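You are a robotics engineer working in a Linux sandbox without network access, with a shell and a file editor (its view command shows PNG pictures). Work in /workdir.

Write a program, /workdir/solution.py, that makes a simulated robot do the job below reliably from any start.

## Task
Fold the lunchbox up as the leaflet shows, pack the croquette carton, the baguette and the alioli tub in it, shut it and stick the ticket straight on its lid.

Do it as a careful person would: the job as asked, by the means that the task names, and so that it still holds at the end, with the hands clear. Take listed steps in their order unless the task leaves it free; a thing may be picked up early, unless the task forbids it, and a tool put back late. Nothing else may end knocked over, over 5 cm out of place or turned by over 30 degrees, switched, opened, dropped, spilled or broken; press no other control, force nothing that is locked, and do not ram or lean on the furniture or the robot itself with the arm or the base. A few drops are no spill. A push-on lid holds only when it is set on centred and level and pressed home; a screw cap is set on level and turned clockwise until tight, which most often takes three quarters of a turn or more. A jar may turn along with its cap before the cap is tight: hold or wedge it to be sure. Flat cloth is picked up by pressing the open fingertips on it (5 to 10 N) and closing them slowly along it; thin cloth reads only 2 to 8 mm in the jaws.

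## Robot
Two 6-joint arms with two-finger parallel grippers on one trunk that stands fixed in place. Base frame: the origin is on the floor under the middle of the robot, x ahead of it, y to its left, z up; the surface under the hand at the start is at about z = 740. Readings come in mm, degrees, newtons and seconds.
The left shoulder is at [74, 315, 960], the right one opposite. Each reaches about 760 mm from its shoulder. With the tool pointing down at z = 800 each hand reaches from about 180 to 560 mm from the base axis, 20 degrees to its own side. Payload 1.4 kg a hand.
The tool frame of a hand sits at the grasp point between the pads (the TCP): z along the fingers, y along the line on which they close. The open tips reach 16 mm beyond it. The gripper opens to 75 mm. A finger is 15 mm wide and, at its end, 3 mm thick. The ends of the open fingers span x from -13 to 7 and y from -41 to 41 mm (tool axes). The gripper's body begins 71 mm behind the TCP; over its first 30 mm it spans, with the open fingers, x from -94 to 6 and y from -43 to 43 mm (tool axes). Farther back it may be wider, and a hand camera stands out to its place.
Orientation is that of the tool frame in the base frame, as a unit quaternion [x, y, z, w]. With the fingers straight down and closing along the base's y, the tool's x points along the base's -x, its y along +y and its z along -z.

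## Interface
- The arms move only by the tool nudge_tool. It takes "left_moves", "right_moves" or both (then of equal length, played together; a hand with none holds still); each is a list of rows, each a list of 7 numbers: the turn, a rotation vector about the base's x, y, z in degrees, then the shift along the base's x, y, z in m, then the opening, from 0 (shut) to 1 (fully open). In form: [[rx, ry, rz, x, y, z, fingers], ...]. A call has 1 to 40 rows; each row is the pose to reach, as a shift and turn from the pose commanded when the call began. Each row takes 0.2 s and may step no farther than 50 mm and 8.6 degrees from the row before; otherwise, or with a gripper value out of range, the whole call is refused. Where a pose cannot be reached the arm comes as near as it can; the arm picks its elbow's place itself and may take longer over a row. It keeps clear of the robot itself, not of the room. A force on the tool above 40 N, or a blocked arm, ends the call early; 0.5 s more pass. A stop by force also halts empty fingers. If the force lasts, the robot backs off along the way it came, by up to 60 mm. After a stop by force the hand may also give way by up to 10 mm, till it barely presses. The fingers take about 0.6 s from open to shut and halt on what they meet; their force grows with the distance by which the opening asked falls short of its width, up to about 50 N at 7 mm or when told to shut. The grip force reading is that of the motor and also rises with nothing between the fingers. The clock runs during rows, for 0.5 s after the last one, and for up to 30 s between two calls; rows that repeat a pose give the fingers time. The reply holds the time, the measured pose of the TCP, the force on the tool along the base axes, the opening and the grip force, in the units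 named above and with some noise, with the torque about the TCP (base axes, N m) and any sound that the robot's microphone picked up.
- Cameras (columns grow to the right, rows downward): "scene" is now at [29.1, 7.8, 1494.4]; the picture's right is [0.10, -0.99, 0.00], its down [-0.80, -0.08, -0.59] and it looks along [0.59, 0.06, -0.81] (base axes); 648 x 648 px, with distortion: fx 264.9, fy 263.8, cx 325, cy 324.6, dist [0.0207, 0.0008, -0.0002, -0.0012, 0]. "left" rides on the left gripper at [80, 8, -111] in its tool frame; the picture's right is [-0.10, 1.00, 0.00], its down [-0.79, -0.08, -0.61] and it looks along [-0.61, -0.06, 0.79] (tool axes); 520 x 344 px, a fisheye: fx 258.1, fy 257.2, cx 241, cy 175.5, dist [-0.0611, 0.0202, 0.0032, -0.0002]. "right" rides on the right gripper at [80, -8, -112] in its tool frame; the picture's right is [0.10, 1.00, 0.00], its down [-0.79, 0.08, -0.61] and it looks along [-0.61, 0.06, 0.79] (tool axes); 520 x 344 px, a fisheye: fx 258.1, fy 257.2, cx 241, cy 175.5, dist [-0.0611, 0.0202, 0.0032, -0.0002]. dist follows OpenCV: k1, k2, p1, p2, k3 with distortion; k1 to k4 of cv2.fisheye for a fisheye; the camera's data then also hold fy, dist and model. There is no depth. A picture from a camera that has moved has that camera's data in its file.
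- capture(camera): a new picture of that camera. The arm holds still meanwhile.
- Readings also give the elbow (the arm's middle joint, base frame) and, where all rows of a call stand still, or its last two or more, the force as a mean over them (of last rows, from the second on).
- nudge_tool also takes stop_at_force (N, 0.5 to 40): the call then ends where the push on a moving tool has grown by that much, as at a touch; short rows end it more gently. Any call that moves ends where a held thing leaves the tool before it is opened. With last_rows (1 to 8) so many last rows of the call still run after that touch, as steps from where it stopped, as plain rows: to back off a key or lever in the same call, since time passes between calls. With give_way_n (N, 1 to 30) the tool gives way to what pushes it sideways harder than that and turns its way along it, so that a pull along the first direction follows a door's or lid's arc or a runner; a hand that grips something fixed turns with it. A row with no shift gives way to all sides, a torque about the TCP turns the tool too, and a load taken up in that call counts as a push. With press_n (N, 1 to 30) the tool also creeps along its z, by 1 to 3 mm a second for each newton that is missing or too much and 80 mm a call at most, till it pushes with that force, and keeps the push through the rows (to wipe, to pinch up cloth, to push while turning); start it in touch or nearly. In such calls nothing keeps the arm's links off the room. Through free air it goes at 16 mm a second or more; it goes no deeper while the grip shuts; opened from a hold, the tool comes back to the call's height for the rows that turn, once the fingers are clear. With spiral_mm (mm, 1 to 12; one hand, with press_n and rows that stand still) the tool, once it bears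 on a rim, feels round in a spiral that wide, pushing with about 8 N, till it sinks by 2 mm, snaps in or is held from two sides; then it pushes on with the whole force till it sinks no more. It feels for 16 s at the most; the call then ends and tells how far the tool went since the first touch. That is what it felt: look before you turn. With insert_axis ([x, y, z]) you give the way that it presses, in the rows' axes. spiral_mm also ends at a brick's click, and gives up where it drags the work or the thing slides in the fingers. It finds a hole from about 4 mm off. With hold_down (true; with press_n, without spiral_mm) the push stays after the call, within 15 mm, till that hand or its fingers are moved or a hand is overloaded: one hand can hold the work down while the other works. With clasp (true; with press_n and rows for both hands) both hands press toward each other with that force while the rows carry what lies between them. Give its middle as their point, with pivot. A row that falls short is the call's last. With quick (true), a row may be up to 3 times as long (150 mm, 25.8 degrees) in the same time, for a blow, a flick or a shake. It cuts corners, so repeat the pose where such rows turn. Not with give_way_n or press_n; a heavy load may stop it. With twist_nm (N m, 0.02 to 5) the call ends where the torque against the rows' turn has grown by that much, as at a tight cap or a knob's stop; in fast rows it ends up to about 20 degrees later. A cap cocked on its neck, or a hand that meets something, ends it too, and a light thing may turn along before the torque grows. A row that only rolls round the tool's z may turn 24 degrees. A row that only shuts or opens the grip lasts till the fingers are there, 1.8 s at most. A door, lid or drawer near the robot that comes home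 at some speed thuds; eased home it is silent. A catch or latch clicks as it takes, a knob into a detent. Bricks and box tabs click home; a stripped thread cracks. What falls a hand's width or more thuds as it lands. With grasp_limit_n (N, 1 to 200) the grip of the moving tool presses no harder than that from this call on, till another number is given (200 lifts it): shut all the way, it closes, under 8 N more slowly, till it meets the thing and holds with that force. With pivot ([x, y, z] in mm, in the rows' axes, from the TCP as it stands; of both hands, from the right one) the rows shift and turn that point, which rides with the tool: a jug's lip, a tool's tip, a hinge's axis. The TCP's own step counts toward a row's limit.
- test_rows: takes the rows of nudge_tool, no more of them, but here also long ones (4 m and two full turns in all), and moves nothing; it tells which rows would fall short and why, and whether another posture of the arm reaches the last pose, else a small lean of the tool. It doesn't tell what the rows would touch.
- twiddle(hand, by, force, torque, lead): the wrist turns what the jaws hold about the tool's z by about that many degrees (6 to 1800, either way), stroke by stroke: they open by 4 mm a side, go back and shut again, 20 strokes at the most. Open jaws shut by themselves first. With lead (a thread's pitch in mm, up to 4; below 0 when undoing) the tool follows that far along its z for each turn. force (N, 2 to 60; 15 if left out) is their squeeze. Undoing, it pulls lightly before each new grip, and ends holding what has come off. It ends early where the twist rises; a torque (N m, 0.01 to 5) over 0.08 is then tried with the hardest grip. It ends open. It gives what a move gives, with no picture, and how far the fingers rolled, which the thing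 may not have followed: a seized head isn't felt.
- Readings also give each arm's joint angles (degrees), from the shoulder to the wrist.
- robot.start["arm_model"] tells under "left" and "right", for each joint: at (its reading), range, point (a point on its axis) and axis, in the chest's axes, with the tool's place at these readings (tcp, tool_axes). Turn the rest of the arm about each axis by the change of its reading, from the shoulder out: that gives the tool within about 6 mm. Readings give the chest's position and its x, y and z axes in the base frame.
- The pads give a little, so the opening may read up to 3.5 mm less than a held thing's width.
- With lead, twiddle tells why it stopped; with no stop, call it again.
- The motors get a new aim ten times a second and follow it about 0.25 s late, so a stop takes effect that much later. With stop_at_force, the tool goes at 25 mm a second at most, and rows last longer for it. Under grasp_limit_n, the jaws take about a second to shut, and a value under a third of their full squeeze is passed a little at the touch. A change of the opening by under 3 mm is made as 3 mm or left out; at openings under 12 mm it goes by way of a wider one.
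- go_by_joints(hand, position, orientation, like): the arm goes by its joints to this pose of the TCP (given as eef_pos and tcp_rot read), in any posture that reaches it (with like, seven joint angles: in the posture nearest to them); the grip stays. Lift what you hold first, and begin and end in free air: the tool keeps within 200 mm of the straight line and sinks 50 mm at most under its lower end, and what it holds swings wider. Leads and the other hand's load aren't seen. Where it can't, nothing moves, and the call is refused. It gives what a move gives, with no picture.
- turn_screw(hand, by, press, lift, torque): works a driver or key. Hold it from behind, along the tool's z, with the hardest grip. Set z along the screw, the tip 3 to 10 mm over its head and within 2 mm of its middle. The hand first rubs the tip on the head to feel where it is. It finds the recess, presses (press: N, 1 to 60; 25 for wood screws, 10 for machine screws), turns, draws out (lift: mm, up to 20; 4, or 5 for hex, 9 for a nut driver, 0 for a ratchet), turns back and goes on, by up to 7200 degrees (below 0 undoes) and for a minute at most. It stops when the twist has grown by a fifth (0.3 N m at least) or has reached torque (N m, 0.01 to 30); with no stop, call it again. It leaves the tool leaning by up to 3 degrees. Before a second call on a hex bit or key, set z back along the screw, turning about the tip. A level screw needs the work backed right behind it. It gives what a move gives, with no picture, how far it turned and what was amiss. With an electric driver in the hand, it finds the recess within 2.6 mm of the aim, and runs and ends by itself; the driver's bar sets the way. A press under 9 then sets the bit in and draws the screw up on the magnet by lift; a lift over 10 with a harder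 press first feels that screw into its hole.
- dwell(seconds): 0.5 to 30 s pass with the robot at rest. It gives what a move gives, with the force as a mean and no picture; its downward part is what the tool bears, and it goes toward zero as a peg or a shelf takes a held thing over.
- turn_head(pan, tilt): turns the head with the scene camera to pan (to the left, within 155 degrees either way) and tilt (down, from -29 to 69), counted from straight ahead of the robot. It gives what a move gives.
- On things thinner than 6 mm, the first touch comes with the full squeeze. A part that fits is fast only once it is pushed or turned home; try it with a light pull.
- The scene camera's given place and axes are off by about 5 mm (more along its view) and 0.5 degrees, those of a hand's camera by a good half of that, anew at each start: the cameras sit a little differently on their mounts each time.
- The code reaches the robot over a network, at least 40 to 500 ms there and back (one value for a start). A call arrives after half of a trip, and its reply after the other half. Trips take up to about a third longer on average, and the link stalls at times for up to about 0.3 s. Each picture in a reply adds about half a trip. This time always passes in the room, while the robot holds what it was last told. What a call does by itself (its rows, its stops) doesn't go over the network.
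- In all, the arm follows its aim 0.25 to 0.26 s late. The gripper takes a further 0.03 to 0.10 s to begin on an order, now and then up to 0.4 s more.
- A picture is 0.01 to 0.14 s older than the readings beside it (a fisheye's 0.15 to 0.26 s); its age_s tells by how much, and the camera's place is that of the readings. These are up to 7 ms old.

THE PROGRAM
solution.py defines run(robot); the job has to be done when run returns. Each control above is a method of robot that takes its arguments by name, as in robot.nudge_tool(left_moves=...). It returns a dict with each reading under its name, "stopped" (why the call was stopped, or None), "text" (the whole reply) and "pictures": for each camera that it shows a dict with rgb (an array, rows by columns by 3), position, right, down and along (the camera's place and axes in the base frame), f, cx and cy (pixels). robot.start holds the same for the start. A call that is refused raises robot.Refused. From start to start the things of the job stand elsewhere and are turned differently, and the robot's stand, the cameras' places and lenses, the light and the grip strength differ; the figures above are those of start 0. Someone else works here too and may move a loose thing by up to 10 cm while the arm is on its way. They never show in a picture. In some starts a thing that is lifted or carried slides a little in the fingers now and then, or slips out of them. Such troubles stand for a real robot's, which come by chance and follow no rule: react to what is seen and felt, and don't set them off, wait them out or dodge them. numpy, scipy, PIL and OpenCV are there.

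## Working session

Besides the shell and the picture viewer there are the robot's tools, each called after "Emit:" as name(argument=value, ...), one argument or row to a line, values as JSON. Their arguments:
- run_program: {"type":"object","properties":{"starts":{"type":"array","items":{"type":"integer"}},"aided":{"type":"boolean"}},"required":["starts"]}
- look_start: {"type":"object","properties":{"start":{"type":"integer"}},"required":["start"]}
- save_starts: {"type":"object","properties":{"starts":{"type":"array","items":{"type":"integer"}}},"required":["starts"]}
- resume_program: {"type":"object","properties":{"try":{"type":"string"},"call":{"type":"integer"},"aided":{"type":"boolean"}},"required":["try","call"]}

Start 0 reads:
time: 0.0
left_eef_pos: [211.6, 513.7, 1009.8]
left_tcp_rot: [-0.005, 1.0, 0.002, -0.002]
left_contact_force: [-0.1, 0.6, -0.2]
left_moment: [0.03, 0.03, 0.0]
left_finger_gap: 74.9
left_grasp_force: 0.0
left_joint angles: [-47.5, 4.2, 0.0, 93.6, 82.3, 90.2, -46.9]
left_elbow: [87.0, 329.2, 1223.1]
right_eef_pos: [266.2, -50.6, 955.2]
right_tcp_rot: [-0.004, 1.0, 0.006, -0.001]
right_contact_force: [-0.6, 0.4, -0.6]
right_moment: [0.01, 0.0, -0.03]
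right_finger_gap: 74.9
right_grasp_force: 0.0
right_joint angles: [44.7, 17.7, 0.0, 89.7, 72.2, 89.4, 44.2]
right_elbow: [131.1, -230.1, 1212.2]
chest position: [-0.2, 0.1, 959.9]
chest axes: [[1.0, -0.0004, 0.0], [0.0004, 1.0, 0.0], [0.0, 0.0, 1.0]]
head pan, tilt: [5.9, 53.7]
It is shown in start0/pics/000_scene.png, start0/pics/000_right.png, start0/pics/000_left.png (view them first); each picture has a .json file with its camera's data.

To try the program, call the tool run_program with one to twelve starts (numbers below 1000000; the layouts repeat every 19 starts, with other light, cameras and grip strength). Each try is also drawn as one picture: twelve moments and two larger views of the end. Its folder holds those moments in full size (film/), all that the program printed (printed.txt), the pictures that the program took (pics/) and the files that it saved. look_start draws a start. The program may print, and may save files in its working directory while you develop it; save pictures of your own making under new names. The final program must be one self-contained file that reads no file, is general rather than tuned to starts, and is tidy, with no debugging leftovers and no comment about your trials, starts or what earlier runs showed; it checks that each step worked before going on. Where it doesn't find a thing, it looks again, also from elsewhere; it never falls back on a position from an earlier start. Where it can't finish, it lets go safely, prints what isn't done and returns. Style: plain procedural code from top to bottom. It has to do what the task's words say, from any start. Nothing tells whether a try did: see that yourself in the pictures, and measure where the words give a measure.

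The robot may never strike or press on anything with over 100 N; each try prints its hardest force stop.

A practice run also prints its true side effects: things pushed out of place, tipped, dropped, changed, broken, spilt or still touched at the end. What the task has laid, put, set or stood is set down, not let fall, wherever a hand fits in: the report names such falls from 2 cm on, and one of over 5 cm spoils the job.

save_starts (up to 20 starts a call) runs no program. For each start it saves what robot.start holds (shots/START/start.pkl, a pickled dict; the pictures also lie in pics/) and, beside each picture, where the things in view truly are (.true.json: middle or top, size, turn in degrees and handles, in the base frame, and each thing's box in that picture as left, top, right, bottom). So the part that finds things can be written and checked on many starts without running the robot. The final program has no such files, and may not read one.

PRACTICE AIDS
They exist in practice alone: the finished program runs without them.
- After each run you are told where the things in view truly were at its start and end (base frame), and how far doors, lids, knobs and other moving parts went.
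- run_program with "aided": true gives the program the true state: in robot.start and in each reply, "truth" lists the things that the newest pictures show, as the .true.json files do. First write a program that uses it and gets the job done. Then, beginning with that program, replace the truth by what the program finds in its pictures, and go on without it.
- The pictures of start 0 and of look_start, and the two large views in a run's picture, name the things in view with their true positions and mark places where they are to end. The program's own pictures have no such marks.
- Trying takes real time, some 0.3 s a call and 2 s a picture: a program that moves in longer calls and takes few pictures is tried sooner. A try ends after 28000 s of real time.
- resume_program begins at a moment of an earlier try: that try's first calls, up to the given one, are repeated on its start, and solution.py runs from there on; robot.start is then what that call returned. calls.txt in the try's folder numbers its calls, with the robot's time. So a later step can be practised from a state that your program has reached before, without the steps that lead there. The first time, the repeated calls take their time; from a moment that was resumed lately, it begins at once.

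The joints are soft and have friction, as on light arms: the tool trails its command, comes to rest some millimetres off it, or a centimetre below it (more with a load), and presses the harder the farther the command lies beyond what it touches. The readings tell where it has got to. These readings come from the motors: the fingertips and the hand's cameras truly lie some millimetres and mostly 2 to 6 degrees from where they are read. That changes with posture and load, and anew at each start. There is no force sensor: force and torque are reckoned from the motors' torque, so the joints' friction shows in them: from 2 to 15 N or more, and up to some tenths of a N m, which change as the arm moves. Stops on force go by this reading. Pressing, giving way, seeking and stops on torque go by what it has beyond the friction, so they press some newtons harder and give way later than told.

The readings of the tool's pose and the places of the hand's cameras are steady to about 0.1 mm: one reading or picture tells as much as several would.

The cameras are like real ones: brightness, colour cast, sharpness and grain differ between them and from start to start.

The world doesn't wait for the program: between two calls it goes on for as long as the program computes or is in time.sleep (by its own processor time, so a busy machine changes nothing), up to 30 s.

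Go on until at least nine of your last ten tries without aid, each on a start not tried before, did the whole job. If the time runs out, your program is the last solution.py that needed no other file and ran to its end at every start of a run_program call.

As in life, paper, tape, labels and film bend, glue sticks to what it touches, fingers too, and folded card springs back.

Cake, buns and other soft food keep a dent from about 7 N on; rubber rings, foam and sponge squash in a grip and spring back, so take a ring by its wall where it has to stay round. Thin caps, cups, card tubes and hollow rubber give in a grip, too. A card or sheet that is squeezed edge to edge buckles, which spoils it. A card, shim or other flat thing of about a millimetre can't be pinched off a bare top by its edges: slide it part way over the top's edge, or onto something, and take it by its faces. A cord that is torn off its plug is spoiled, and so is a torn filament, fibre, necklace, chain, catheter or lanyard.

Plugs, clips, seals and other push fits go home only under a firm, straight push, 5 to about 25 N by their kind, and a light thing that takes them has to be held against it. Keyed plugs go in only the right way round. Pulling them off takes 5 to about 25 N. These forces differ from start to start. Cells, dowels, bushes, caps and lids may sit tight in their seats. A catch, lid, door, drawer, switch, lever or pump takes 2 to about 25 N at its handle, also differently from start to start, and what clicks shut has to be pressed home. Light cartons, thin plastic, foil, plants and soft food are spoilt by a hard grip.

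```bash
cd /workdir; ls -laR . | head -50; cat start0/pics/*.json; nproc; free -g; python3 -V
```

```text
.:
total 16
drwxr-xr-x  4 agent agent 4096 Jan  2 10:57 .
drwxr-xr-x 22 root  root  4096 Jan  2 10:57 ..
drwxr-xr-x  2 agent agent 4096 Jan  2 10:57 pics
drwxr-xr-x  3 agent agent 4096 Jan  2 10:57 start0

./pics:
total 8
drwxr-xr-x 2 agent agent 4096 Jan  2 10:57 .
drwxr-xr-x 4 agent agent 4096 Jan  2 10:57 ..

./start0:
total 12
drwxr-xr-x 3 agent agent 4096 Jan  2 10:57 .
drwxr-xr-x 4 agent agent 4096 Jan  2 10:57 ..
drwxr-xr-x 2 agent agent 4096 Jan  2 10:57 pics

./start0/pics:
total 1152
drwxr-xr-x 2 agent agent   4096 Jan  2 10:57 .
drwxr-xr-x 3 agent agent   4096 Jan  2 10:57 ..
-rw-r--r-- 1 agent agent    272 Jan  1  1970 000_left.json
-rw-r--r-- 1 agent agent 270685 Jan  1  1970 000_left.png
-rw-r--r-- 1 agent agent    271 Jan  1  1970 000_right.json
-rw-r--r-- 1 agent agent 286320 Jan  1  1970 000_right.png
-rw-r--r-- 1 agent agent    270 Jan  1  1970 000_scene.json
-rw-r--r-- 1 agent agent 594381 Jan  1  1970 000_scene.png
{"position": [130.9, 521.1, 1121.0], "right": [0.0875, 0.9962, 0.0022], "down": [0.7892, -0.0707, 0.61], "along": [0.6079, -0.0516, -0.7924], "f": 258.1, "cx": 241.0, "cy": 175.5, "fy": 257.2, "dist": [-0.0611, 0.0202, 0.0032, -0.0002], "model": "fisheye", "age_s": 0.225}{"position": [186.2, -59.7, 1066.4], "right": [-0.106, 0.9943, 0.012], "down": [0.7875, 0.0765, 0.6115], "along": [0.6071, 0.0743, -0.7911], "f": 258.1, "cx": 241.0, "cy": 175.5, "fy": 257.2, "dist": [-0.0611, 0.0202, 0.0032, -0.0002], "model": "fisheye", "age_s": 0.201}{"position": [29.1, 7.8, 1494.4], "right": [0.1029, -0.9947, 0.0], "down": [-0.8016, -0.083, -0.592], "along": [0.5889, 0.0609, -0.8059], "f": 264.9, "cx": 325.0, "cy": 324.6, "fy": 263.8, "dist": [0.0207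, 0.0008, -0.0002, -0.0012, 0], "model": "radial", "age_s": 0.049}2
               total        used        free      shared  buff/cache   available
Mem:               3           0           3           0           0           3
Swap:              0           0           0
Python 3.13.15
```

View /workdir/start0/pics/000_scene.png

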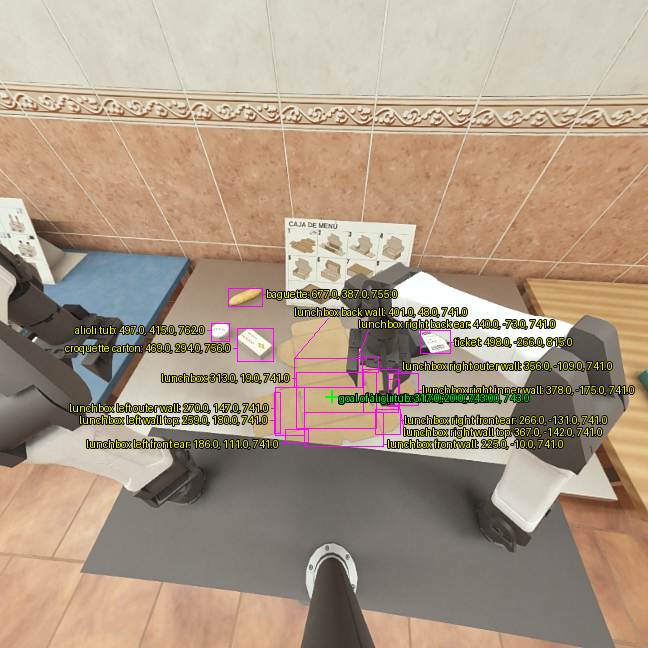

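View /workdir/start0/pics/000_right.png

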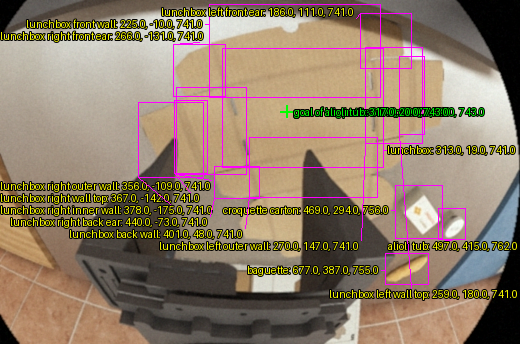

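View /workdir/start0/pics/000_left.png

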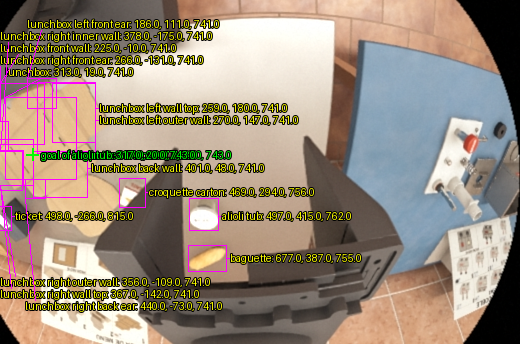

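Emit:
save_starts(
  starts=[0,1,2,3,4,5,6,7,8,9,10,11,12,13,14,15,16,17,18],
)

```text
shots/0: start.pkl, pics/000_scene.true.json, pics/000_right.true.json, pics/000_left.true.json
shots/1: start.pkl, pics/000_scene.true.json, pics/000_right.true.json, pics/000_left.true.json
shots/2: start.pkl, pics/000_scene.true.json, pics/000_right.true.json, pics/000_left.true.json
shots/3: start.pkl, pics/000_scene.true.json, pics/000_right.true.json, pics/000_left.true.json
shots/4: start.pkl, pics/000_scene.true.json, pics/000_right.true.json, pics/000_left.true.json
shots/5: start.pkl, pics/000_scene.true.json, pics/000_right.true.json, pics/000_left.true.json
shots/6: start.pkl, pics/000_scene.true.json, pics/000_right.true.json, pics/000_left.true.json
shots/7: start.pkl, pics/000_scene.true.json, pics/000_right.true.json, pics/000_left.true.json
shots/8: start.pkl, pics/000_scene.true.json, pics/000_right.true.json, pics/000_left.true.json
shots/9: start.pkl, pics/000_scene.true.json, pics/000_right.true.json, pics/000_left.true.json
shots/10: start.pkl, pics/000_scene.true.json, pics/000_right.true.json, pics/000_left.true.json
shots/11: start.pkl, pics/000_scene.true.json, pics/000_right.true.json, pics/000_left.true.json
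shots/12: start.pkl, pics/000_scene.true.json, pics/000_right.true.json, pics/000_left.true.json
shots/13: start.pkl, pics/000_scene.true.json, pics/000_right.true.json, pics/000_left.true.json
shots/14: start.pkl, pics/000_scene.true.json, pics/000_right.true.json, pics/000_left.true.json
shots/15: start.pkl, pics/000_scene.true.json, pics/000_right.true.json, pics/000_left.true.json
shots/16: start.pkl, pics/000_scene.true.json, pics/000_right.true.json, pics/000_left.true.json
shots/17: start.pkl, pics/000_scene.true.json, pics/000_right.true.json, pics/000_left.true.json
shots/18: start.pkl, pics/000_scene.true.json, pics/000_right.true.json, pics/000_left.true.json
```

```bash
cd /workdir; ls -R shots/0; for f in shots/0/pics/*.true.json; do echo $f; python3 -c "
import json,sys
d=json.load(open('$f'))
if isinstance(d,list):
  for x in d: print(x)
else:
  for k,v in d.items(): print(k,v)
"; done; python3 -c "
import pickle
d=pickle.load(open('shots/0/start.pkl','rb'))
for k,v in d.items():
    if k=='pictures':
        for c,p in v.items(): print(c,{a:(b if a!='rgb' else b.shape) for a,b in p.items()})
    else: print(k,repr(v))
"; pip list 2>/dev/null
```

```text
shots/0:
pics
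start.pkl

shots/0/pics:
000_left.json
000_left.png
000_left.true.json
000_right.json
000_right.png
000_right.true.json
000_scene.json
000_scene.png
000_scene.true.json
shots/0/pics/000_left.true.json
time_s 0.0
things [{'name': 'lunchbox', 'centre': [313.0, 19.0, 741.0], 'size': [206.0, 123.0, 3.0], 'yaw': -72.0, 'tilt': 0, 'foot_top_z': [740.0, 743.0], 'box': [5, 97, 76, 179]}, {'name': 'croquette carton', 'centre': [469.0, 294.0, 756.0], 'size': [110.0, 52.0, 32.0], 'yaw': 56.0, 'tilt': 0, 'foot_top_z': [740.0, 772.0], 'box': [119, 178, 145, 207]}, {'name': 'lunchbox inside', 'top': [317.0, 20.0, 743.0], 'size': [162.0, 96.0], 'yaw': -72.0}, {'name': 'baguette', 'centre': [677.0, 387.0, 755.0], 'size': [129.0, 41.0, 31.0], 'yaw': -51.0, 'tilt': 0, 'foot_top_z': [740.0, 771.0], 'box': [188, 245, 226, 271]}, {'name': 'alioli tub', 'centre': [497.0, 415.0, 762.0], 'size': [56.0, 56.0, 43.0], 'yaw': 90.0, 'tilt': 0, 'foot_top_z': [740.0, 783.0], 'box': [189, 198, 218, 230]}, {'name': 'ticket', 'centre': [498.0, -266.0, 815.0], 'size': [60.0, 80.0, 0.0], 'yaw': -70.0, 'tilt': 0, 'foot_top_z': [815.0, 816.0], 'box': [-10, 206, 11, 230]}, {'name': 'lunchbox right front ear', 'centre': [266.0, -131.0, 741.0], 'handles': [[277.0, -151.0, 741.0]], 'moves': 'turns', 'axis': [-0.95, -0.32, 0.0], 'pivot': [256.0, -106.0, 741.0], 'now': -0.0, 'shut_open': [90.0, 0.0], 'box': [-10, 121, 8, 150]}, {'name': 'lunchbox front wall', 'centre': [225.0, -10.0, 741.0], 'moves': 'turns', 'axis': [-0.32, 0.95, 0.0], 'pivot': [255.0, -1.0, 741.0], 'now': 0.0, 'shut_open': [90.0, 0.0], 'box': [-7, 83, 44, 144]}, {'name': 'lunchbox right outer wall', 'centre': [356.0, -109.0, 741.0], 'moves': 'turns', 'axis': [-0.95, -0.32, 0.0], 'pivot': [346.0, -79.0, 741.0], 'now': 0.0, 'shut_open': [90.0, 0.0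], 'box': [-2, 139, 33, 185]}, {'name': 'lunchbox right wall top', 'centre': [367.0, -142.0, 741.0], 'moves': 'turns', 'axis': [-0.95, -0.32, 0.0], 'pivot': [366.0, -139.0, 741.0], 'now': 0.0, 'shut_open': [90.0, 0.0], 'box': [-1, 150, 23, 185]}, {'name': 'lunchbox right inner wall', 'centre': [378.0, -175.0, 741.0], 'handles': [[385.0, -197.0, 741.0]], 'moves': 'turns', 'axis': [-0.95, -0.32, 0.0], 'pivot': [368.0, -145.0, 741.0], 'now': 0.0, 'shut_open': [90.0, 0.0], 'box': [-6, 151, 22, 190]}, {'name': 'lunchbox right back ear', 'centre': [440.0, -73.0, 741.0], 'handles': [[443.0, -95.0, 741.0]], 'moves': 'turns', 'axis': [-0.95, -0.32, 0.0], 'pivot': [433.0, -46.0, 741.0], 'now': 0.0, 'shut_open': [90.0, 0.0], 'box': [25, 179, 45, 198]}, {'name': 'lunchbox back wall', 'centre': [401.0, 48.0, 741.0], 'moves': 'turns', 'axis': [0.32, -0.95, 0.0], 'pivot': [371.0, 38.0, 741.0], 'now': -0.0, 'shut_open': [90.0, 0.0], 'box': [33, 151, 87, 197]}, {'name': 'lunchbox left front ear', 'centre': [186.0, 111.0, 741.0], 'handles': [[182.0, 133.0, 741.0]], 'moves': 'turns', 'axis': [0.95, 0.32, 0.0], 'pivot': [192.0, 84.0, 741.0], 'now': -0.0, 'shut_open': [90.0, 0.0], 'box': [27, 78, 56, 108]}, {'name': 'lunchbox left outer wall', 'centre': [270.0, 147.0, 741.0], 'moves': 'turns', 'axis': [0.95, 0.32, 0.0], 'pivot': [280.0, 117.0, 741.0], 'now': 0.0, 'shut_open': [90.0, 0.0], 'box': [37, 82, 95, 153]}, {'name': 'lunchbox left wall top', 'centre': [259.0, 180.0, 741.0], 'moves': 'turns', 'axis': [0.95, 0.32, 0.0], 'pivot': [260.0, 177.0, 741.0], 'now': 0.0, 'shut_open': [90.0, 0.0], 'box': [52, 83, 95, 142]}]
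shots/0/pics/000_right.true.json
time_s 0.0
things [{'name': 'lunchbox', 'centre': [313.0, 19.0, 741.0], 'size': [206.0, 123.0, 3.0], 'yaw': -72.0, 'tilt': 0, 'foot_top_z': [740.0, 743.0], 'box': [222, 48, 383, 167]}, {'name': 'croquette carton', 'centre': [469.0, 294.0, 756.0], 'size': [110.0, 52.0, 32.0], 'yaw': 56.0, 'tilt': 0, 'foot_top_z': [740.0, 772.0], 'box': [395, 185, 442, 238]}, {'name': 'lunchbox inside', 'top': [317.0, 20.0, 743.0], 'size': [162.0, 96.0], 'yaw': -72.0}, {'name': 'baguette', 'centre': [677.0, 387.0, 755.0], 'size': [129.0, 41.0, 31.0], 'yaw': -51.0, 'tilt': 0, 'foot_top_z': [740.0, 771.0], 'box': [385, 253, 428, 284]}, {'name': 'alioli tub', 'centre': [497.0, 415.0, 762.0], 'size': [56.0, 56.0, 43.0], 'yaw': 90.0, 'tilt': 0, 'foot_top_z': [740.0, 783.0], 'box': [438, 208, 465, 239]}, {'name': 'ticket', 'centre': [498.0, -266.0, 815.0], 'size': [60.0, 80.0, 0.0], 'yaw': -70.0, 'tilt': 0, 'foot_top_z': [815.0, 816.0]}, {'name': 'lunchbox right front ear', 'centre': [266.0, -131.0, 741.0], 'handles': [[277.0, -151.0, 741.0]], 'moves': 'turns', 'axis': [-0.95, -0.32, 0.0], 'pivot': [256.0, -106.0, 741.0], 'now': -0.0, 'shut_open': [90.0, 0.0], 'box': [173, 44, 225, 96]}, {'name': 'lunchbox front wall', 'centre': [225.0, -10.0, 741.0], 'moves': 'turns', 'axis': [-0.32, 0.95, 0.0], 'pivot': [255.0, -1.0, 741.0], 'now': 0.0, 'shut_open': [90.0, 0.0], 'box': [209, 4, 380, 97]}, {'name': 'lunchbox right outer wall', 'centre': [356.0, -109.0, 741.0], 'moves': 'turns', 'axis': [-0.95, -0.32, 0.0], 'pivot': [346.0, -79.0, 741.0], 'now': 0.0, 'shut_open': [90.0, 0.0], 'box': [176, 87, 246, 174]}, {'name': 'lunchbox right wall top', 'centre': [367.0, -142.0, 741.0], 'moves': 'turns', 'axis': [-0.95, -0.32, 0.0], 'pivot': [366.0, -139.0, 741.0], 'now': 0.0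, 'shut_open': [90.0, 0.0], 'box': [174, 100, 207, 173]}, {'name': 'lunchbox right inner wall', 'centre': [378.0, -175.0, 741.0], 'handles': [[385.0, -197.0, 741.0]], 'moves': 'turns', 'axis': [-0.95, -0.32, 0.0], 'pivot': [368.0, -145.0, 741.0], 'now': 0.0, 'shut_open': [90.0, 0.0], 'box': [138, 102, 203, 177]}, {'name': 'lunchbox right back ear', 'centre': [440.0, -73.0, 741.0], 'handles': [[443.0, -95.0, 741.0]], 'moves': 'turns', 'axis': [-0.95, -0.32, 0.0], 'pivot': [433.0, -46.0, 741.0], 'now': 0.0, 'shut_open': [90.0, 0.0], 'box': [214, 166, 259, 198]}, {'name': 'lunchbox back wall', 'centre': [401.0, 48.0, 741.0], 'moves': 'turns', 'axis': [0.32, -0.95, 0.0], 'pivot': [371.0, 38.0, 741.0], 'now': -0.0, 'shut_open': [90.0, 0.0], 'box': [249, 137, 377, 197]}, {'name': 'lunchbox left front ear', 'centre': [186.0, 111.0, 741.0], 'handles': [[182.0, 133.0, 741.0]], 'moves': 'turns', 'axis': [0.95, 0.32, 0.0], 'pivot': [192.0, 84.0, 741.0], 'now': -0.0, 'shut_open': [90.0, 0.0], 'box': [360, 13, 411, 68]}, {'name': 'lunchbox left outer wall', 'centre': [270.0, 147.0, 741.0], 'moves': 'turns', 'axis': [0.95, 0.32, 0.0], 'pivot': [280.0, 117.0, 741.0], 'now': 0.0, 'shut_open': [90.0, 0.0], 'box': [365, 47, 422, 143]}, {'name': 'lunchbox left wall top', 'centre': [259.0, 180.0, 741.0], 'moves': 'turns', 'axis': [0.95, 0.32, 0.0], 'pivot': [260.0, 177.0, 741.0], 'now': 0.0, 'shut_open': [90.0, 0.0], 'box': [399, 56, 424, 134]}]
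shots/0/pics/000_scene.true.json
time_s 0.0
things [{'name': 'lunchbox', 'centre': [313.0, 19.0, 741.0], 'size': [206.0, 123.0, 3.0], 'yaw': -72.0, 'tilt': 0, 'foot_top_z': [740.0, 743.0], 'box': [296, 372, 376, 428]}, {'name': 'croquette carton', 'centre': [469.0, 294.0, 756.0], 'size': [110.0, 52.0, 32.0], 'yaw': 56.0, 'tilt': 0, 'foot_top_z': [740.0, 772.0], 'box': [237, 328, 273, 361]}, {'name': 'lunchbox inside', 'top': [317.0, 20.0, 743.0], 'size': [162.0, 96.0], 'yaw': -72.0}, {'name': 'baguette', 'centre': [677.0, 387.0, 755.0], 'size': [129.0, 41.0, 31.0], 'yaw': -51.0, 'tilt': 0, 'foot_top_z': [740.0, 771.0], 'box': [228, 288, 262, 306]}, {'name': 'alioli tub', 'centre': [497.0, 415.0, 762.0], 'size': [56.0, 56.0, 43.0], 'yaw': 90.0, 'tilt': 0, 'foot_top_z': [740.0, 783.0], 'box': [211, 323, 229, 341]}, {'name': 'ticket', 'centre': [498.0, -266.0, 815.0], 'size': [60.0, 80.0, 0.0], 'yaw': -70.0, 'tilt': 0, 'foot_top_z': [815.0, 816.0], 'box': [420, 330, 450, 353]}, {'name': 'lunchbox right front ear', 'centre': [266.0, -131.0, 741.0], 'handles': [[277.0, -151.0, 741.0]], 'moves': 'turns', 'axis': [-0.95, -0.32, 0.0], 'pivot': [256.0, -106.0, 741.0], 'now': -0.0, 'shut_open': [90.0, 0.0], 'box': [375, 409, 400, 434]}, {'name': 'lunchbox front wall', 'centre': [225.0, -10.0, 741.0], 'moves': 'turns', 'axis': [-0.32, 0.95, 0.0], 'pivot': [255.0, -1.0, 741.0], 'now': 0.0, 'shut_open': [90.0, 0.0], 'box': [304, 412, 383, 446]}, {'name': 'lunchbox right outer wall', 'centre': [356.0, -109.0, 741.0], 'moves': 'turns', 'axis': [-0.95, -0.32, 0.0], 'pivot': [346.0, -79.0, 741.0], 'now': 0.0, 'shut_open': [90.0, 0.0], 'box': [363, 369, 398, 412]}, {'name': 'lunchbox right wall top', 'centre': [367.0, -142.0, 741.0], 'moves': 'turns', 'axis': [-0.95, -0.32, 0.0], 'pivot':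 [366.0, -139.0, 741.0], 'now': 0.0, 'shut_open': [90.0, 0.0], 'box': [388, 379, 399, 406]}, {'name': 'lunchbox right inner wall', 'centre': [378.0, -175.0, 741.0], 'handles': [[385.0, -197.0, 741.0]], 'moves': 'turns', 'axis': [-0.95, -0.32, 0.0], 'pivot': [368.0, -145.0, 741.0], 'now': 0.0, 'shut_open': [90.0, 0.0], 'box': [388, 373, 418, 405]}, {'name': 'lunchbox right back ear', 'centre': [440.0, -73.0, 741.0], 'handles': [[443.0, -95.0, 741.0]], 'moves': 'turns', 'axis': [-0.95, -0.32, 0.0], 'pivot': [433.0, -46.0, 741.0], 'now': 0.0, 'shut_open': [90.0, 0.0], 'box': [358, 356, 378, 372]}, {'name': 'lunchbox back wall', 'centre': [401.0, 48.0, 741.0], 'moves': 'turns', 'axis': [0.32, -0.95, 0.0], 'pivot': [371.0, 38.0, 741.0], 'now': -0.0, 'shut_open': [90.0, 0.0], 'box': [294, 358, 362, 387]}, {'name': 'lunchbox left front ear', 'centre': [186.0, 111.0, 741.0], 'handles': [[182.0, 133.0, 741.0]], 'moves': 'turns', 'axis': [0.95, 0.32, 0.0], 'pivot': [192.0, 84.0, 741.0], 'now': -0.0, 'shut_open': [90.0, 0.0], 'box': [285, 429, 308, 442]}, {'name': 'lunchbox left outer wall', 'centre': [270.0, 147.0, 741.0], 'moves': 'turns', 'axis': [0.95, 0.32, 0.0], 'pivot': [280.0, 117.0, 741.0], 'now': 0.0, 'shut_open': [90.0, 0.0], 'box': [275, 387, 304, 435]}, {'name': 'lunchbox left wall top', 'centre': [259.0, 180.0, 741.0], 'moves': 'turns', 'axis': [0.95, 0.32, 0.0], 'pivot': [260.0, 177.0, 741.0], 'now': 0.0, 'shut_open': [90.0, 0.0], 'box': [274, 392, 280, 433]}]
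stopped None
text 'time: 0.0\nleft_eef_pos: [211.6, 513.7, 1009.8]\nleft_tcp_rot: [-0.005, 1.0, 0.002, -0.002]\nleft_contact_force: [-0.1, 0.6, -0.2]\nleft_moment: [0.03, 0.03, 0.0]\nleft_finger_gap: 74.9\nleft_grasp_force: 0.0\nleft_joint angles: [-47.5, 4.2, 0.0, 93.6, 82.3, 90.2, -46.9]\nleft_elbow: [87.0, 329.2, 1223.1]\nright_eef_pos: [266.2, -50.6, 955.2]\nright_tcp_rot: [-0.004, 1.0, 0.006, -0.001]\nright_contact_force: [-0.6, 0.4, -0.6]\nright_moment: [0.01, 0.0, -0.03]\nright_finger_gap: 74.9\nright_grasp_force: 0.0\nright_joint angles: [44.7, 17.7, 0.0, 89.7, 72.2, 89.4, 44.2]\nright_elbow: [131.1, -230.1, 1212.2]\nchest position: [-0.2, 0.1, 959.9]\nchest axes: [[1.0, -0.0004, 0.0], [0.0004, 1.0, 0.0], [0.0, 0.0, 1.0]]\nhead pan, tilt: [5.9, 53.7]'
time 0.0
left_eef_pos [211.6, 513.7, 1009.8]
left_tcp_rot [-0.005, 1.0, 0.002, -0.002]
left_contact_force [-0.1, 0.6, -0.2]
left_moment [0.03, 0.03, 0.0]
left_finger_gap 74.9
left_grasp_force 0.0
left_joint angles [-47.5, 4.2, 0.0, 93.6, 82.3, 90.2, -46.9]
left_elbow [87.0, 329.2, 1223.1]
right_eef_pos [266.2, -50.6, 955.2]
right_tcp_rot [-0.004, 1.0, 0.006, -0.001]
right_contact_force [-0.6, 0.4, -0.6]
right_moment [0.01, 0.0, -0.03]
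right_finger_gap 74.9
right_grasp_force 0.0
right_joint angles [44.7, 17.7, 0.0, 89.7, 72.2, 89.4, 44.2]
right_elbow [131.1, -230.1, 1212.2]
chest position [-0.2, 0.1, 959.9]
chest axes [[1.0, -0.0004, 0.0], [0.0004, 1.0, 0.0], [0.0, 0.0, 1.0]]
head pan, tilt [5.9, 53.7]
scene {'position': array([  29.1,    7.8, 1494.4]), 'right': array([ 0.1029, -0.9947,  0.    ]), 'down': array([-0.8016, -0.083 , -0.592 ]), 'along': array([ 0.5889,  0.0609, -0.8059]), 'f': 264.9, 'cx': 325.0, 'cy': 324.6, 'fy': 263.8, 'dist': array([ 0.0207,  0.0008, -0.0002, -0.0012,  0.    ]), 'model': 'radial', 'age_s': 0.049, 'rgb': (648, 648, 3)}
right {'position': array([ 186.2,  -59.7, 1066.4]), 'right': array([-0.106 ,  0.9943,  0.012 ]), 'down': array([0.7875, 0.0765, 0.6115]), 'along': array([ 0.6071,  0.0743, -0.7911]), 'f': 258.1, 'cx': 241.0, 'cy': 175.5, 'fy': 257.2, 'dist': array([-0.0611,  0.0202,  0.0032, -0.0002]), 'model': 'fisheye', 'age_s': 0.201, 'rgb': (344, 520, 3)}
left {'position': array([ 130.9,  521.1, 1121. ]), 'right': array([0.0875, 0.9962, 0.0022]), 'down': array([ 0.7892, -0.0707,  0.61  ]), 'along': array([ 0.6079, -0.0516, -0.7924]), 'f': 258.1, 'cx': 241.0, 'cy': 175.5, 'fy': 257.2, 'dist': array([-0.0611,  0.0202,  0.0032, -0.0002]), 'model': 'fisheye', 'age_s': 0.225, 'rgb': (344, 520, 3)}
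arm_model {'left': {'at': [-47.53, 4.16, 0.0, 93.55, 82.29, 90.23, -46.91], 'range': [[-148.0, 173.0], [-88.0, 118.0], [0.0, 0.0], [2.0, 175.0], [-88.0, 88.0], [2.0, 178.0], [-118.0, 118.0]], 'point': [[60.0, 300.0, -40.9], [73.5, 314.7, 0.0], [73.5, 314.7, 0.0], [86.4, 328.9, 263.3], [255.8, 513.9, 289.9], [282.5, 543.0, 215.9], [255.7, 514.0, 180.6]], 'axis': [[0.0, 0.0, -1.0], [-0.7376, 0.6752, 0.0], [0.0, 0.0, 0.0], [-0.7376, 0.6752, 0.0], [-0.7376, 0.6752, 0.0], [0.6752, 0.7376, -0.0001], [0.003, -0.0027, 1.0]], 'slides': [False, False, False, False, False, False, False], 'tcp': [211.3, 513.9, 49.7], 'tool_axes': [[-0.9999, -0.0108, 0.003], [-0.0108, 0.9999, 0.0027], [-0.003, 0.0027, -1.0]]}, 'right': {'at': [44.68, 17.7, 0.0, 89.74, 72.17, 89.4, 44.15], 'range': [[-148.0, 173.0], [-88.0, 118.0], [0.0, 0.0], [2.0, 175.0], [-88.0, 88.0], [2.0, 178.0], [-118.0, 118.0]], 'point': [[60.0, -300.0, -40.9], [74.2, -285.9, 0.0], [74.2, -285.9, 0.0], [131.3, -229.5, 251.5], [310.3, -52.5, 235.3], [338.7, -24.4, 161.6], [310.6, -51.7, 126.0]], 'axis': [[0.0, 0.0, 1.0], [-0.7031, 0.7111, 0.0], [0.0, 0.0, 0.0], [-0.7031, 0.7111, 0.0], [-0.7031, 0.7111, 0.0], [-0.7111, -0.7031, -0.0067], [-0.0026, 0.0122, -0.9999]], 'slides': [False, False, False, False, False, False, False], 'tcp': [266.2, -50.5, -4.9], 'tool_axes': [[-1.0, -0.0092, 0.0025], [-0.0091, 0.9999, 0.0123], [-0.0026, 0.0122, -0.9999]]}}
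```

View /workdir/shots/0/pics/000_scene.png

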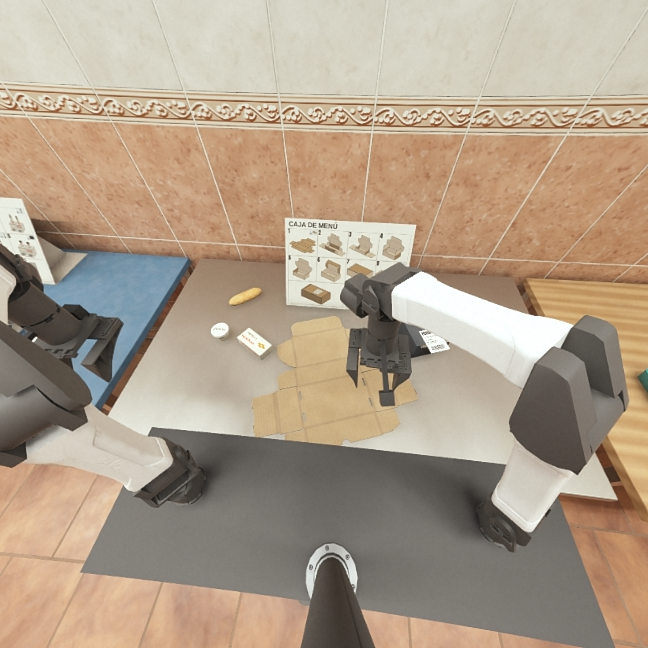

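```bash
cd /workdir; mkdir -p tmp; cat > tmp/m.py <<'E'
import cv2,numpy as np,json,pickle
ims=[]
for s in range(19):
    im=cv2.imread(f'shots/{s}/pics/000_scene.png')
    c=im[170:490,140:540].copy()
    cv2.putText(c,str(s),(5,25),0,0.8,(0,0,255),2)
    ims.append(c)
ims.append(np.zeros_like(ims[0]))
for k in range(2):
    sub=ims[k*12:k*12+12]
    while len(sub)%4: sub.append(np.zeros_like(ims[0]))
    cv2.imwrite(f'tmp/all{k}.png',np.vstack([np.hstack(sub[i:i+4]) for i in range(0,len(sub),4)]))
for s in range(19):
    T={}
    for c in ('scene','left','right'):
        for t in json.load(open(f'shots/{s}/pics/000_{c}.true.json'))['things']: T[t['name']]=t
    d=pickle.load(open(f'shots/{s}/start.pkl','rb'))
    print(s,d['left_eef_pos'],d['right_eef_pos'],d['chest position'],d['head pan, tilt'])
    for n in ('lunchbox','croquette carton','baguette','alioli tub','ticket'):
        if n in T: print('    ',n,T[n]['centre'],T[n]['size'],T[n]['yaw'])
    print('    ',[n for n in T if n not in ('lunchbox','croquette carton','baguette','alioli tub','ticket') and not n.startswith('lunchbox ')], len(T))
E
python3 tmp/m.py
```

```text
0 [211.6, 513.7, 1009.8] [266.2, -50.6, 955.2] [-0.2, 0.1, 959.9] [5.9, 53.7]
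     lunchbox [313.0, 19.0, 741.0] [206.0, 123.0, 3.0] -72.0
     croquette carton [469.0, 294.0, 756.0] [110.0, 52.0, 32.0] 56.0
     baguette [677.0, 387.0, 755.0] [129.0, 41.0, 31.0] -51.0
     alioli tub [497.0, 415.0, 762.0] [56.0, 56.0, 43.0] 90.0
     ticket [498.0, -266.0, 815.0] [60.0, 80.0, 0.0] -70.0
     [] 16
1 [296.2, 156.6, 1007.6] [268.4, -50.7, 995.2] [0.0, -0.1, 959.8] [-4.9, 61.4]
     lunchbox [303.0, 20.0, 741.0] [206.0, 123.0, 3.0] -99.0
     croquette carton [639.0, 238.0, 756.0] [110.0, 52.0, 32.0] -94.0
     baguette [487.0, 228.0, 755.0] [129.0, 41.0, 31.0] -50.0
     alioli tub [265.0, 286.0, 762.0] [56.0, 56.0, 43.0] 88.0
     ticket [371.0, -409.0, 815.0] [60.0, 80.0, 0.0] -100.0
     [] 16
2 [243.5, 487.5, 1003.1] [262.1, -64.9, 985.4] [0.1, 0.0, 960.0] [2.1, 56.9]
     lunchbox [408.0, 12.0, 741.0] [206.0, 123.0, 3.0] -111.0
     croquette carton [725.0, 191.0, 756.0] [110.0, 52.0, 32.0] 180.0
     baguette [525.0, 315.0, 755.0] [129.0, 41.0, 31.0] -71.0
     alioli tub [739.0, 339.0, 762.0] [56.0, 56.0, 43.0] -168.0
     ticket [731.0, -395.0, 815.0] [60.0, 80.0, 0.0] -125.0
     [] 16
3 [289.8, 269.2, 953.1] [270.2, -3.8, 955.3] [-0.0, -0.1, 960.1] [7.1, 60.9]
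     lunchbox [347.0, 22.0, 741.0] [206.0, 123.0, 3.0] -98.0
     croquette carton [558.0, 348.0, 756.0] [110.0, 52.0, 32.0] -30.0
     baguette [303.0, 404.0, 755.0] [129.0, 41.0, 31.0] -124.0
     alioli tub [431.0, 369.0, 762.0] [56.0, 56.0, 43.0] 38.0
     ticket [405.0, -327.0, 815.0] [60.0, 80.0, 0.0] -75.0
     [] 16
4 [225.4, 503.7, 971.6] [290.0, -415.0, 950.9] [0.1, -0.0, 960.1] [-0.7, 56.4]
     lunchbox [444.0, -32.0, 741.0] [206.0, 123.0, 3.0] -69.0
     croquette carton [621.0, 348.0, 756.0] [110.0, 52.0, 32.0] -4.0
     baguette [476.0, 380.0, 755.0] [129.0, 41.0, 31.0] -166.0
     alioli tub [664.0, 527.0, 762.0] [56.0, 56.0, 43.0] -119.0
     ticket [428.0, -394.0, 815.0] [60.0, 80.0, 0.0] -93.0
     ['label feeder'] 13
5 [365.8, 218.0, 954.2] [266.1, -54.2, 954.9] [0.1, -0.1, 959.9] [4.2, 59.1]
     lunchbox [352.0, 15.0, 741.0] [206.0, 123.0, 3.0] -94.0
     croquette carton [649.0, 225.0, 756.0] [110.0, 52.0, 32.0] -86.0
     baguette [661.0, 354.0, 755.0] [129.0, 41.0, 31.0] 151.0
     alioli tub [465.0, 390.0, 762.0] [56.0, 56.0, 43.0] 42.0
     ticket [598.0, -298.0, 815.0] [60.0, 80.0, 0.0] -98.0
     [] 16
6 [336.1, 508.2, 956.2] [305.8, -126.0, 954.4] [-0.0, -0.0, 960.0] [-5.0, 66.9]
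     lunchbox [313.0, -139.0, 741.0] [206.0, 123.0, 3.0] -78.0
     croquette carton [693.0, 183.0, 756.0] [110.0, 52.0, 32.0] -104.0
     baguette [461.0, 197.0, 755.0] [129.0, 41.0, 31.0] -85.0
     alioli tub [425.0, 331.0, 762.0] [56.0, 56.0, 43.0] 35.0
     ticket [395.0, -450.0, 815.0] [60.0, 80.0, 0.0] -113.0
     [] 16
7 [230.4, 496.4, 979.6] [321.3, -81.3, 954.9] [0.1, -0.0, 960.1] [5.9, 52.1]
     lunchbox [400.0, -27.0, 741.0] [206.0, 123.0, 3.0] -106.0
     croquette carton [625.0, 211.0, 756.0] [110.0, 52.0, 32.0] 168.0
     baguette [545.0, 324.0, 755.0] [129.0, 41.0, 31.0] 168.0
     alioli tub [486.0, 490.0, 762.0] [56.0, 56.0, 43.0] -43.0
     ticket [486.0, -320.0, 815.0] [60.0, 80.0, 0.0] -81.0
     [] 16
8 [242.6, 486.1, 989.6] [282.0, -437.3, 998.8] [0.0, 0.1, 960.1] [-1.9, 59.2]
     lunchbox [432.0, -19.0, 741.0] [206.0, 123.0, 3.0] -64.0
     croquette carton [712.0, 230.0, 756.0] [110.0, 52.0, 32.0] -166.0
     baguette [501.0, 314.0, 755.0] [129.0, 41.0, 31.0] -2.0
     alioli tub [672.0, 366.0, 762.0] [56.0, 56.0, 43.0] -1.0
     ticket [652.0, -394.0, 815.0] [60.0, 80.0, 0.0] -103.0
     [] 12
9 [339.4, 333.7, 954.5] [271.7, -8.7, 954.9] [0.1, 0.1, 959.9] [6.2, 61.1]
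     lunchbox [322.0, -9.0, 741.0] [206.0, 123.0, 3.0] -73.0
     croquette carton [490.0, 334.0, 756.0] [110.0, 52.0, 32.0] -24.0
     baguette [499.0, 514.0, 755.0] [129.0, 41.0, 31.0] 124.0
     alioli tub [621.0, 377.0, 762.0] [56.0, 56.0, 43.0] -119.0
     ticket [533.0, -311.0, 815.0] [60.0, 80.0, 0.0] -74.0
     [] 16
10 [203.0, 512.8, 982.5] [268.0, -51.0, 983.0] [-0.0, 0.1, 960.1] [1.9, 57.3]
     lunchbox [305.0, 19.0, 741.0] [206.0, 123.0, 3.0] -100.0
     croquette carton [444.0, 443.0, 756.0] [110.0, 52.0, 32.0] -89.0
     baguette [526.0, 272.0, 755.0] [129.0, 41.0, 31.0] -91.0
     alioli tub [591.0, 484.0, 762.0] [56.0, 56.0, 43.0] 149.0
     ticket [360.0, -396.0, 815.0] [60.0, 80.0, 0.0] -82.0
     [] 16
11 [245.6, 481.6, 985.6] [305.4, -127.8, 1007.1] [0.1, -0.1, 960.2] [-6.7, 66.0]
     lunchbox [245.0, -22.0, 741.0] [206.0, 123.0, 3.0] -99.0
     croquette carton [585.0, 176.0, 756.0] [110.0, 52.0, 32.0] -87.0
     baguette [432.0, 222.0, 755.0] [129.0, 41.0, 31.0] -143.0
     alioli tub [680.0, 321.0, 762.0] [56.0, 56.0, 43.0] -172.0
     ticket [513.0, -351.0, 815.0] [60.0, 80.0, 0.0] -51.0
     [] 16
12 [255.9, 473.4, 1008.2] [316.9, -94.9, 954.6] [0.0, 0.0, 959.9] [-7.3, 55.2]
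     lunchbox [314.0, -50.0, 741.0] [206.0, 123.0, 3.0] -73.0
     croquette carton [390.0, 237.0, 756.0] [110.0, 52.0, 32.0] 104.0
     baguette [579.0, 191.0, 755.0] [129.0, 41.0, 31.0] 179.0
     alioli tub [527.0, 262.0, 762.0] [56.0, 56.0, 43.0] 164.0
     ticket [552.0, -406.0, 815.0] [60.0, 80.0, 0.0] -118.0
     [] 16
13 [315.8, 113.0, 954.1] [280.5, -180.3, 1001.9] [-0.2, 0.2, 960.0] [-3.6, 57.2]
     lunchbox [439.0, -112.0, 741.0] [206.0, 123.0, 3.0] -116.0
     croquette carton [623.0, 165.0, 756.0] [110.0, 52.0, 32.0] -178.0
     baguette [639.0, 89.0, 755.0] [129.0, 41.0, 31.0] 174.0
     alioli tub [430.0, 330.0, 762.0] [56.0, 56.0, 43.0] 98.0
     ticket [528.0, -492.0, 815.0] [60.0, 80.0, 0.0] -66.0
     [] 16
14 [315.4, 241.4, 1022.1] [267.0, -54.7, 986.4] [-0.1, 0.1, 959.9] [3.2, 60.2]
     lunchbox [315.0, -8.0, 741.0] [206.0, 123.0, 3.0] -85.0
     croquette carton [628.0, 435.0, 756.0] [110.0, 52.0, 32.0] 79.0
     baguette [445.0, 270.0, 755.0] [129.0, 41.0, 31.0] -60.0
     alioli tub [619.0, 202.0, 762.0] [56.0, 56.0, 43.0] 127.0
     ticket [523.0, -338.0, 815.0] [60.0, 80.0, 0.0] -83.0
     [] 16
15 [366.5, 227.5, 954.3] [271.1, -447.3, 984.6] [0.1, 0.0, 960.0] [-5.9, 55.6]
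     lunchbox [376.0, -50.0, 741.0] [206.0, 123.0, 3.0] -106.0
     croquette carton [646.0, 148.0, 756.0] [110.0, 52.0, 32.0] -68.0
     baguette [417.0, 315.0, 755.0] [129.0, 41.0, 31.0] 68.0
     alioli tub [589.0, 343.0, 762.0] [56.0, 56.0, 43.0] 121.0
     ticket [568.0, -440.0, 815.0] [60.0, 80.0, 0.0] -108.0
     [] 16
16 [322.7, 230.7, 954.8] [316.6, -98.3, 955.0] [0.2, 0.1, 959.9] [-6.5, 66.6]
     lunchbox [255.0, -33.0, 741.0] [206.0, 123.0, 3.0] -77.0
     croquette carton [397.0, 320.0, 756.0] [110.0, 52.0, 32.0] -55.0
     baguette [432.0, 203.0, 755.0] [129.0, 41.0, 31.0] -6.0
     alioli tub [546.0, 368.0, 762.0] [56.0, 56.0, 43.0] 117.0
     ticket [374.0, -455.0, 815.0] [60.0, 80.0, 0.0] -85.0
     [] 16
17 [308.3, 248.3, 984.2] [269.9, -6.2, 955.9] [0.0, 0.0, 960.1] [3.7, 61.1]
     lunchbox [341.0, 74.0, 741.0] [206.0, 123.0, 3.0] -118.0
     croquette carton [577.0, 290.0, 756.0] [110.0, 52.0, 32.0] 157.0
     baguette [318.0, 436.0, 755.0] [129.0, 41.0, 31.0] 63.0
     alioli tub [279.0, 295.0, 762.0] [56.0, 56.0, 43.0] 89.0
     ticket [442.0, -407.0, 815.0] [60.0, 80.0, 0.0] -53.0
     [] 16
18 [305.4, 541.1, 954.0] [319.8, -91.9, 955.1] [0.1, 0.1, 960.1] [-7.2, 66.0]
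     lunchbox [356.0, -50.0, 741.0] [206.0, 123.0, 3.0] -95.0
     croquette carton [543.0, 220.0, 756.0] [110.0, 52.0, 32.0] -140.0
     baguette [365.0, 292.0, 755.0] [129.0, 41.0, 31.0] 95.0
     alioli tub [737.0, 324.0, 762.0] [56.0, 56.0, 43.0] 120.0
     ticket [438.0, -430.0, 815.0] [60.0, 80.0, 0.0] -116.0
     [] 16
```

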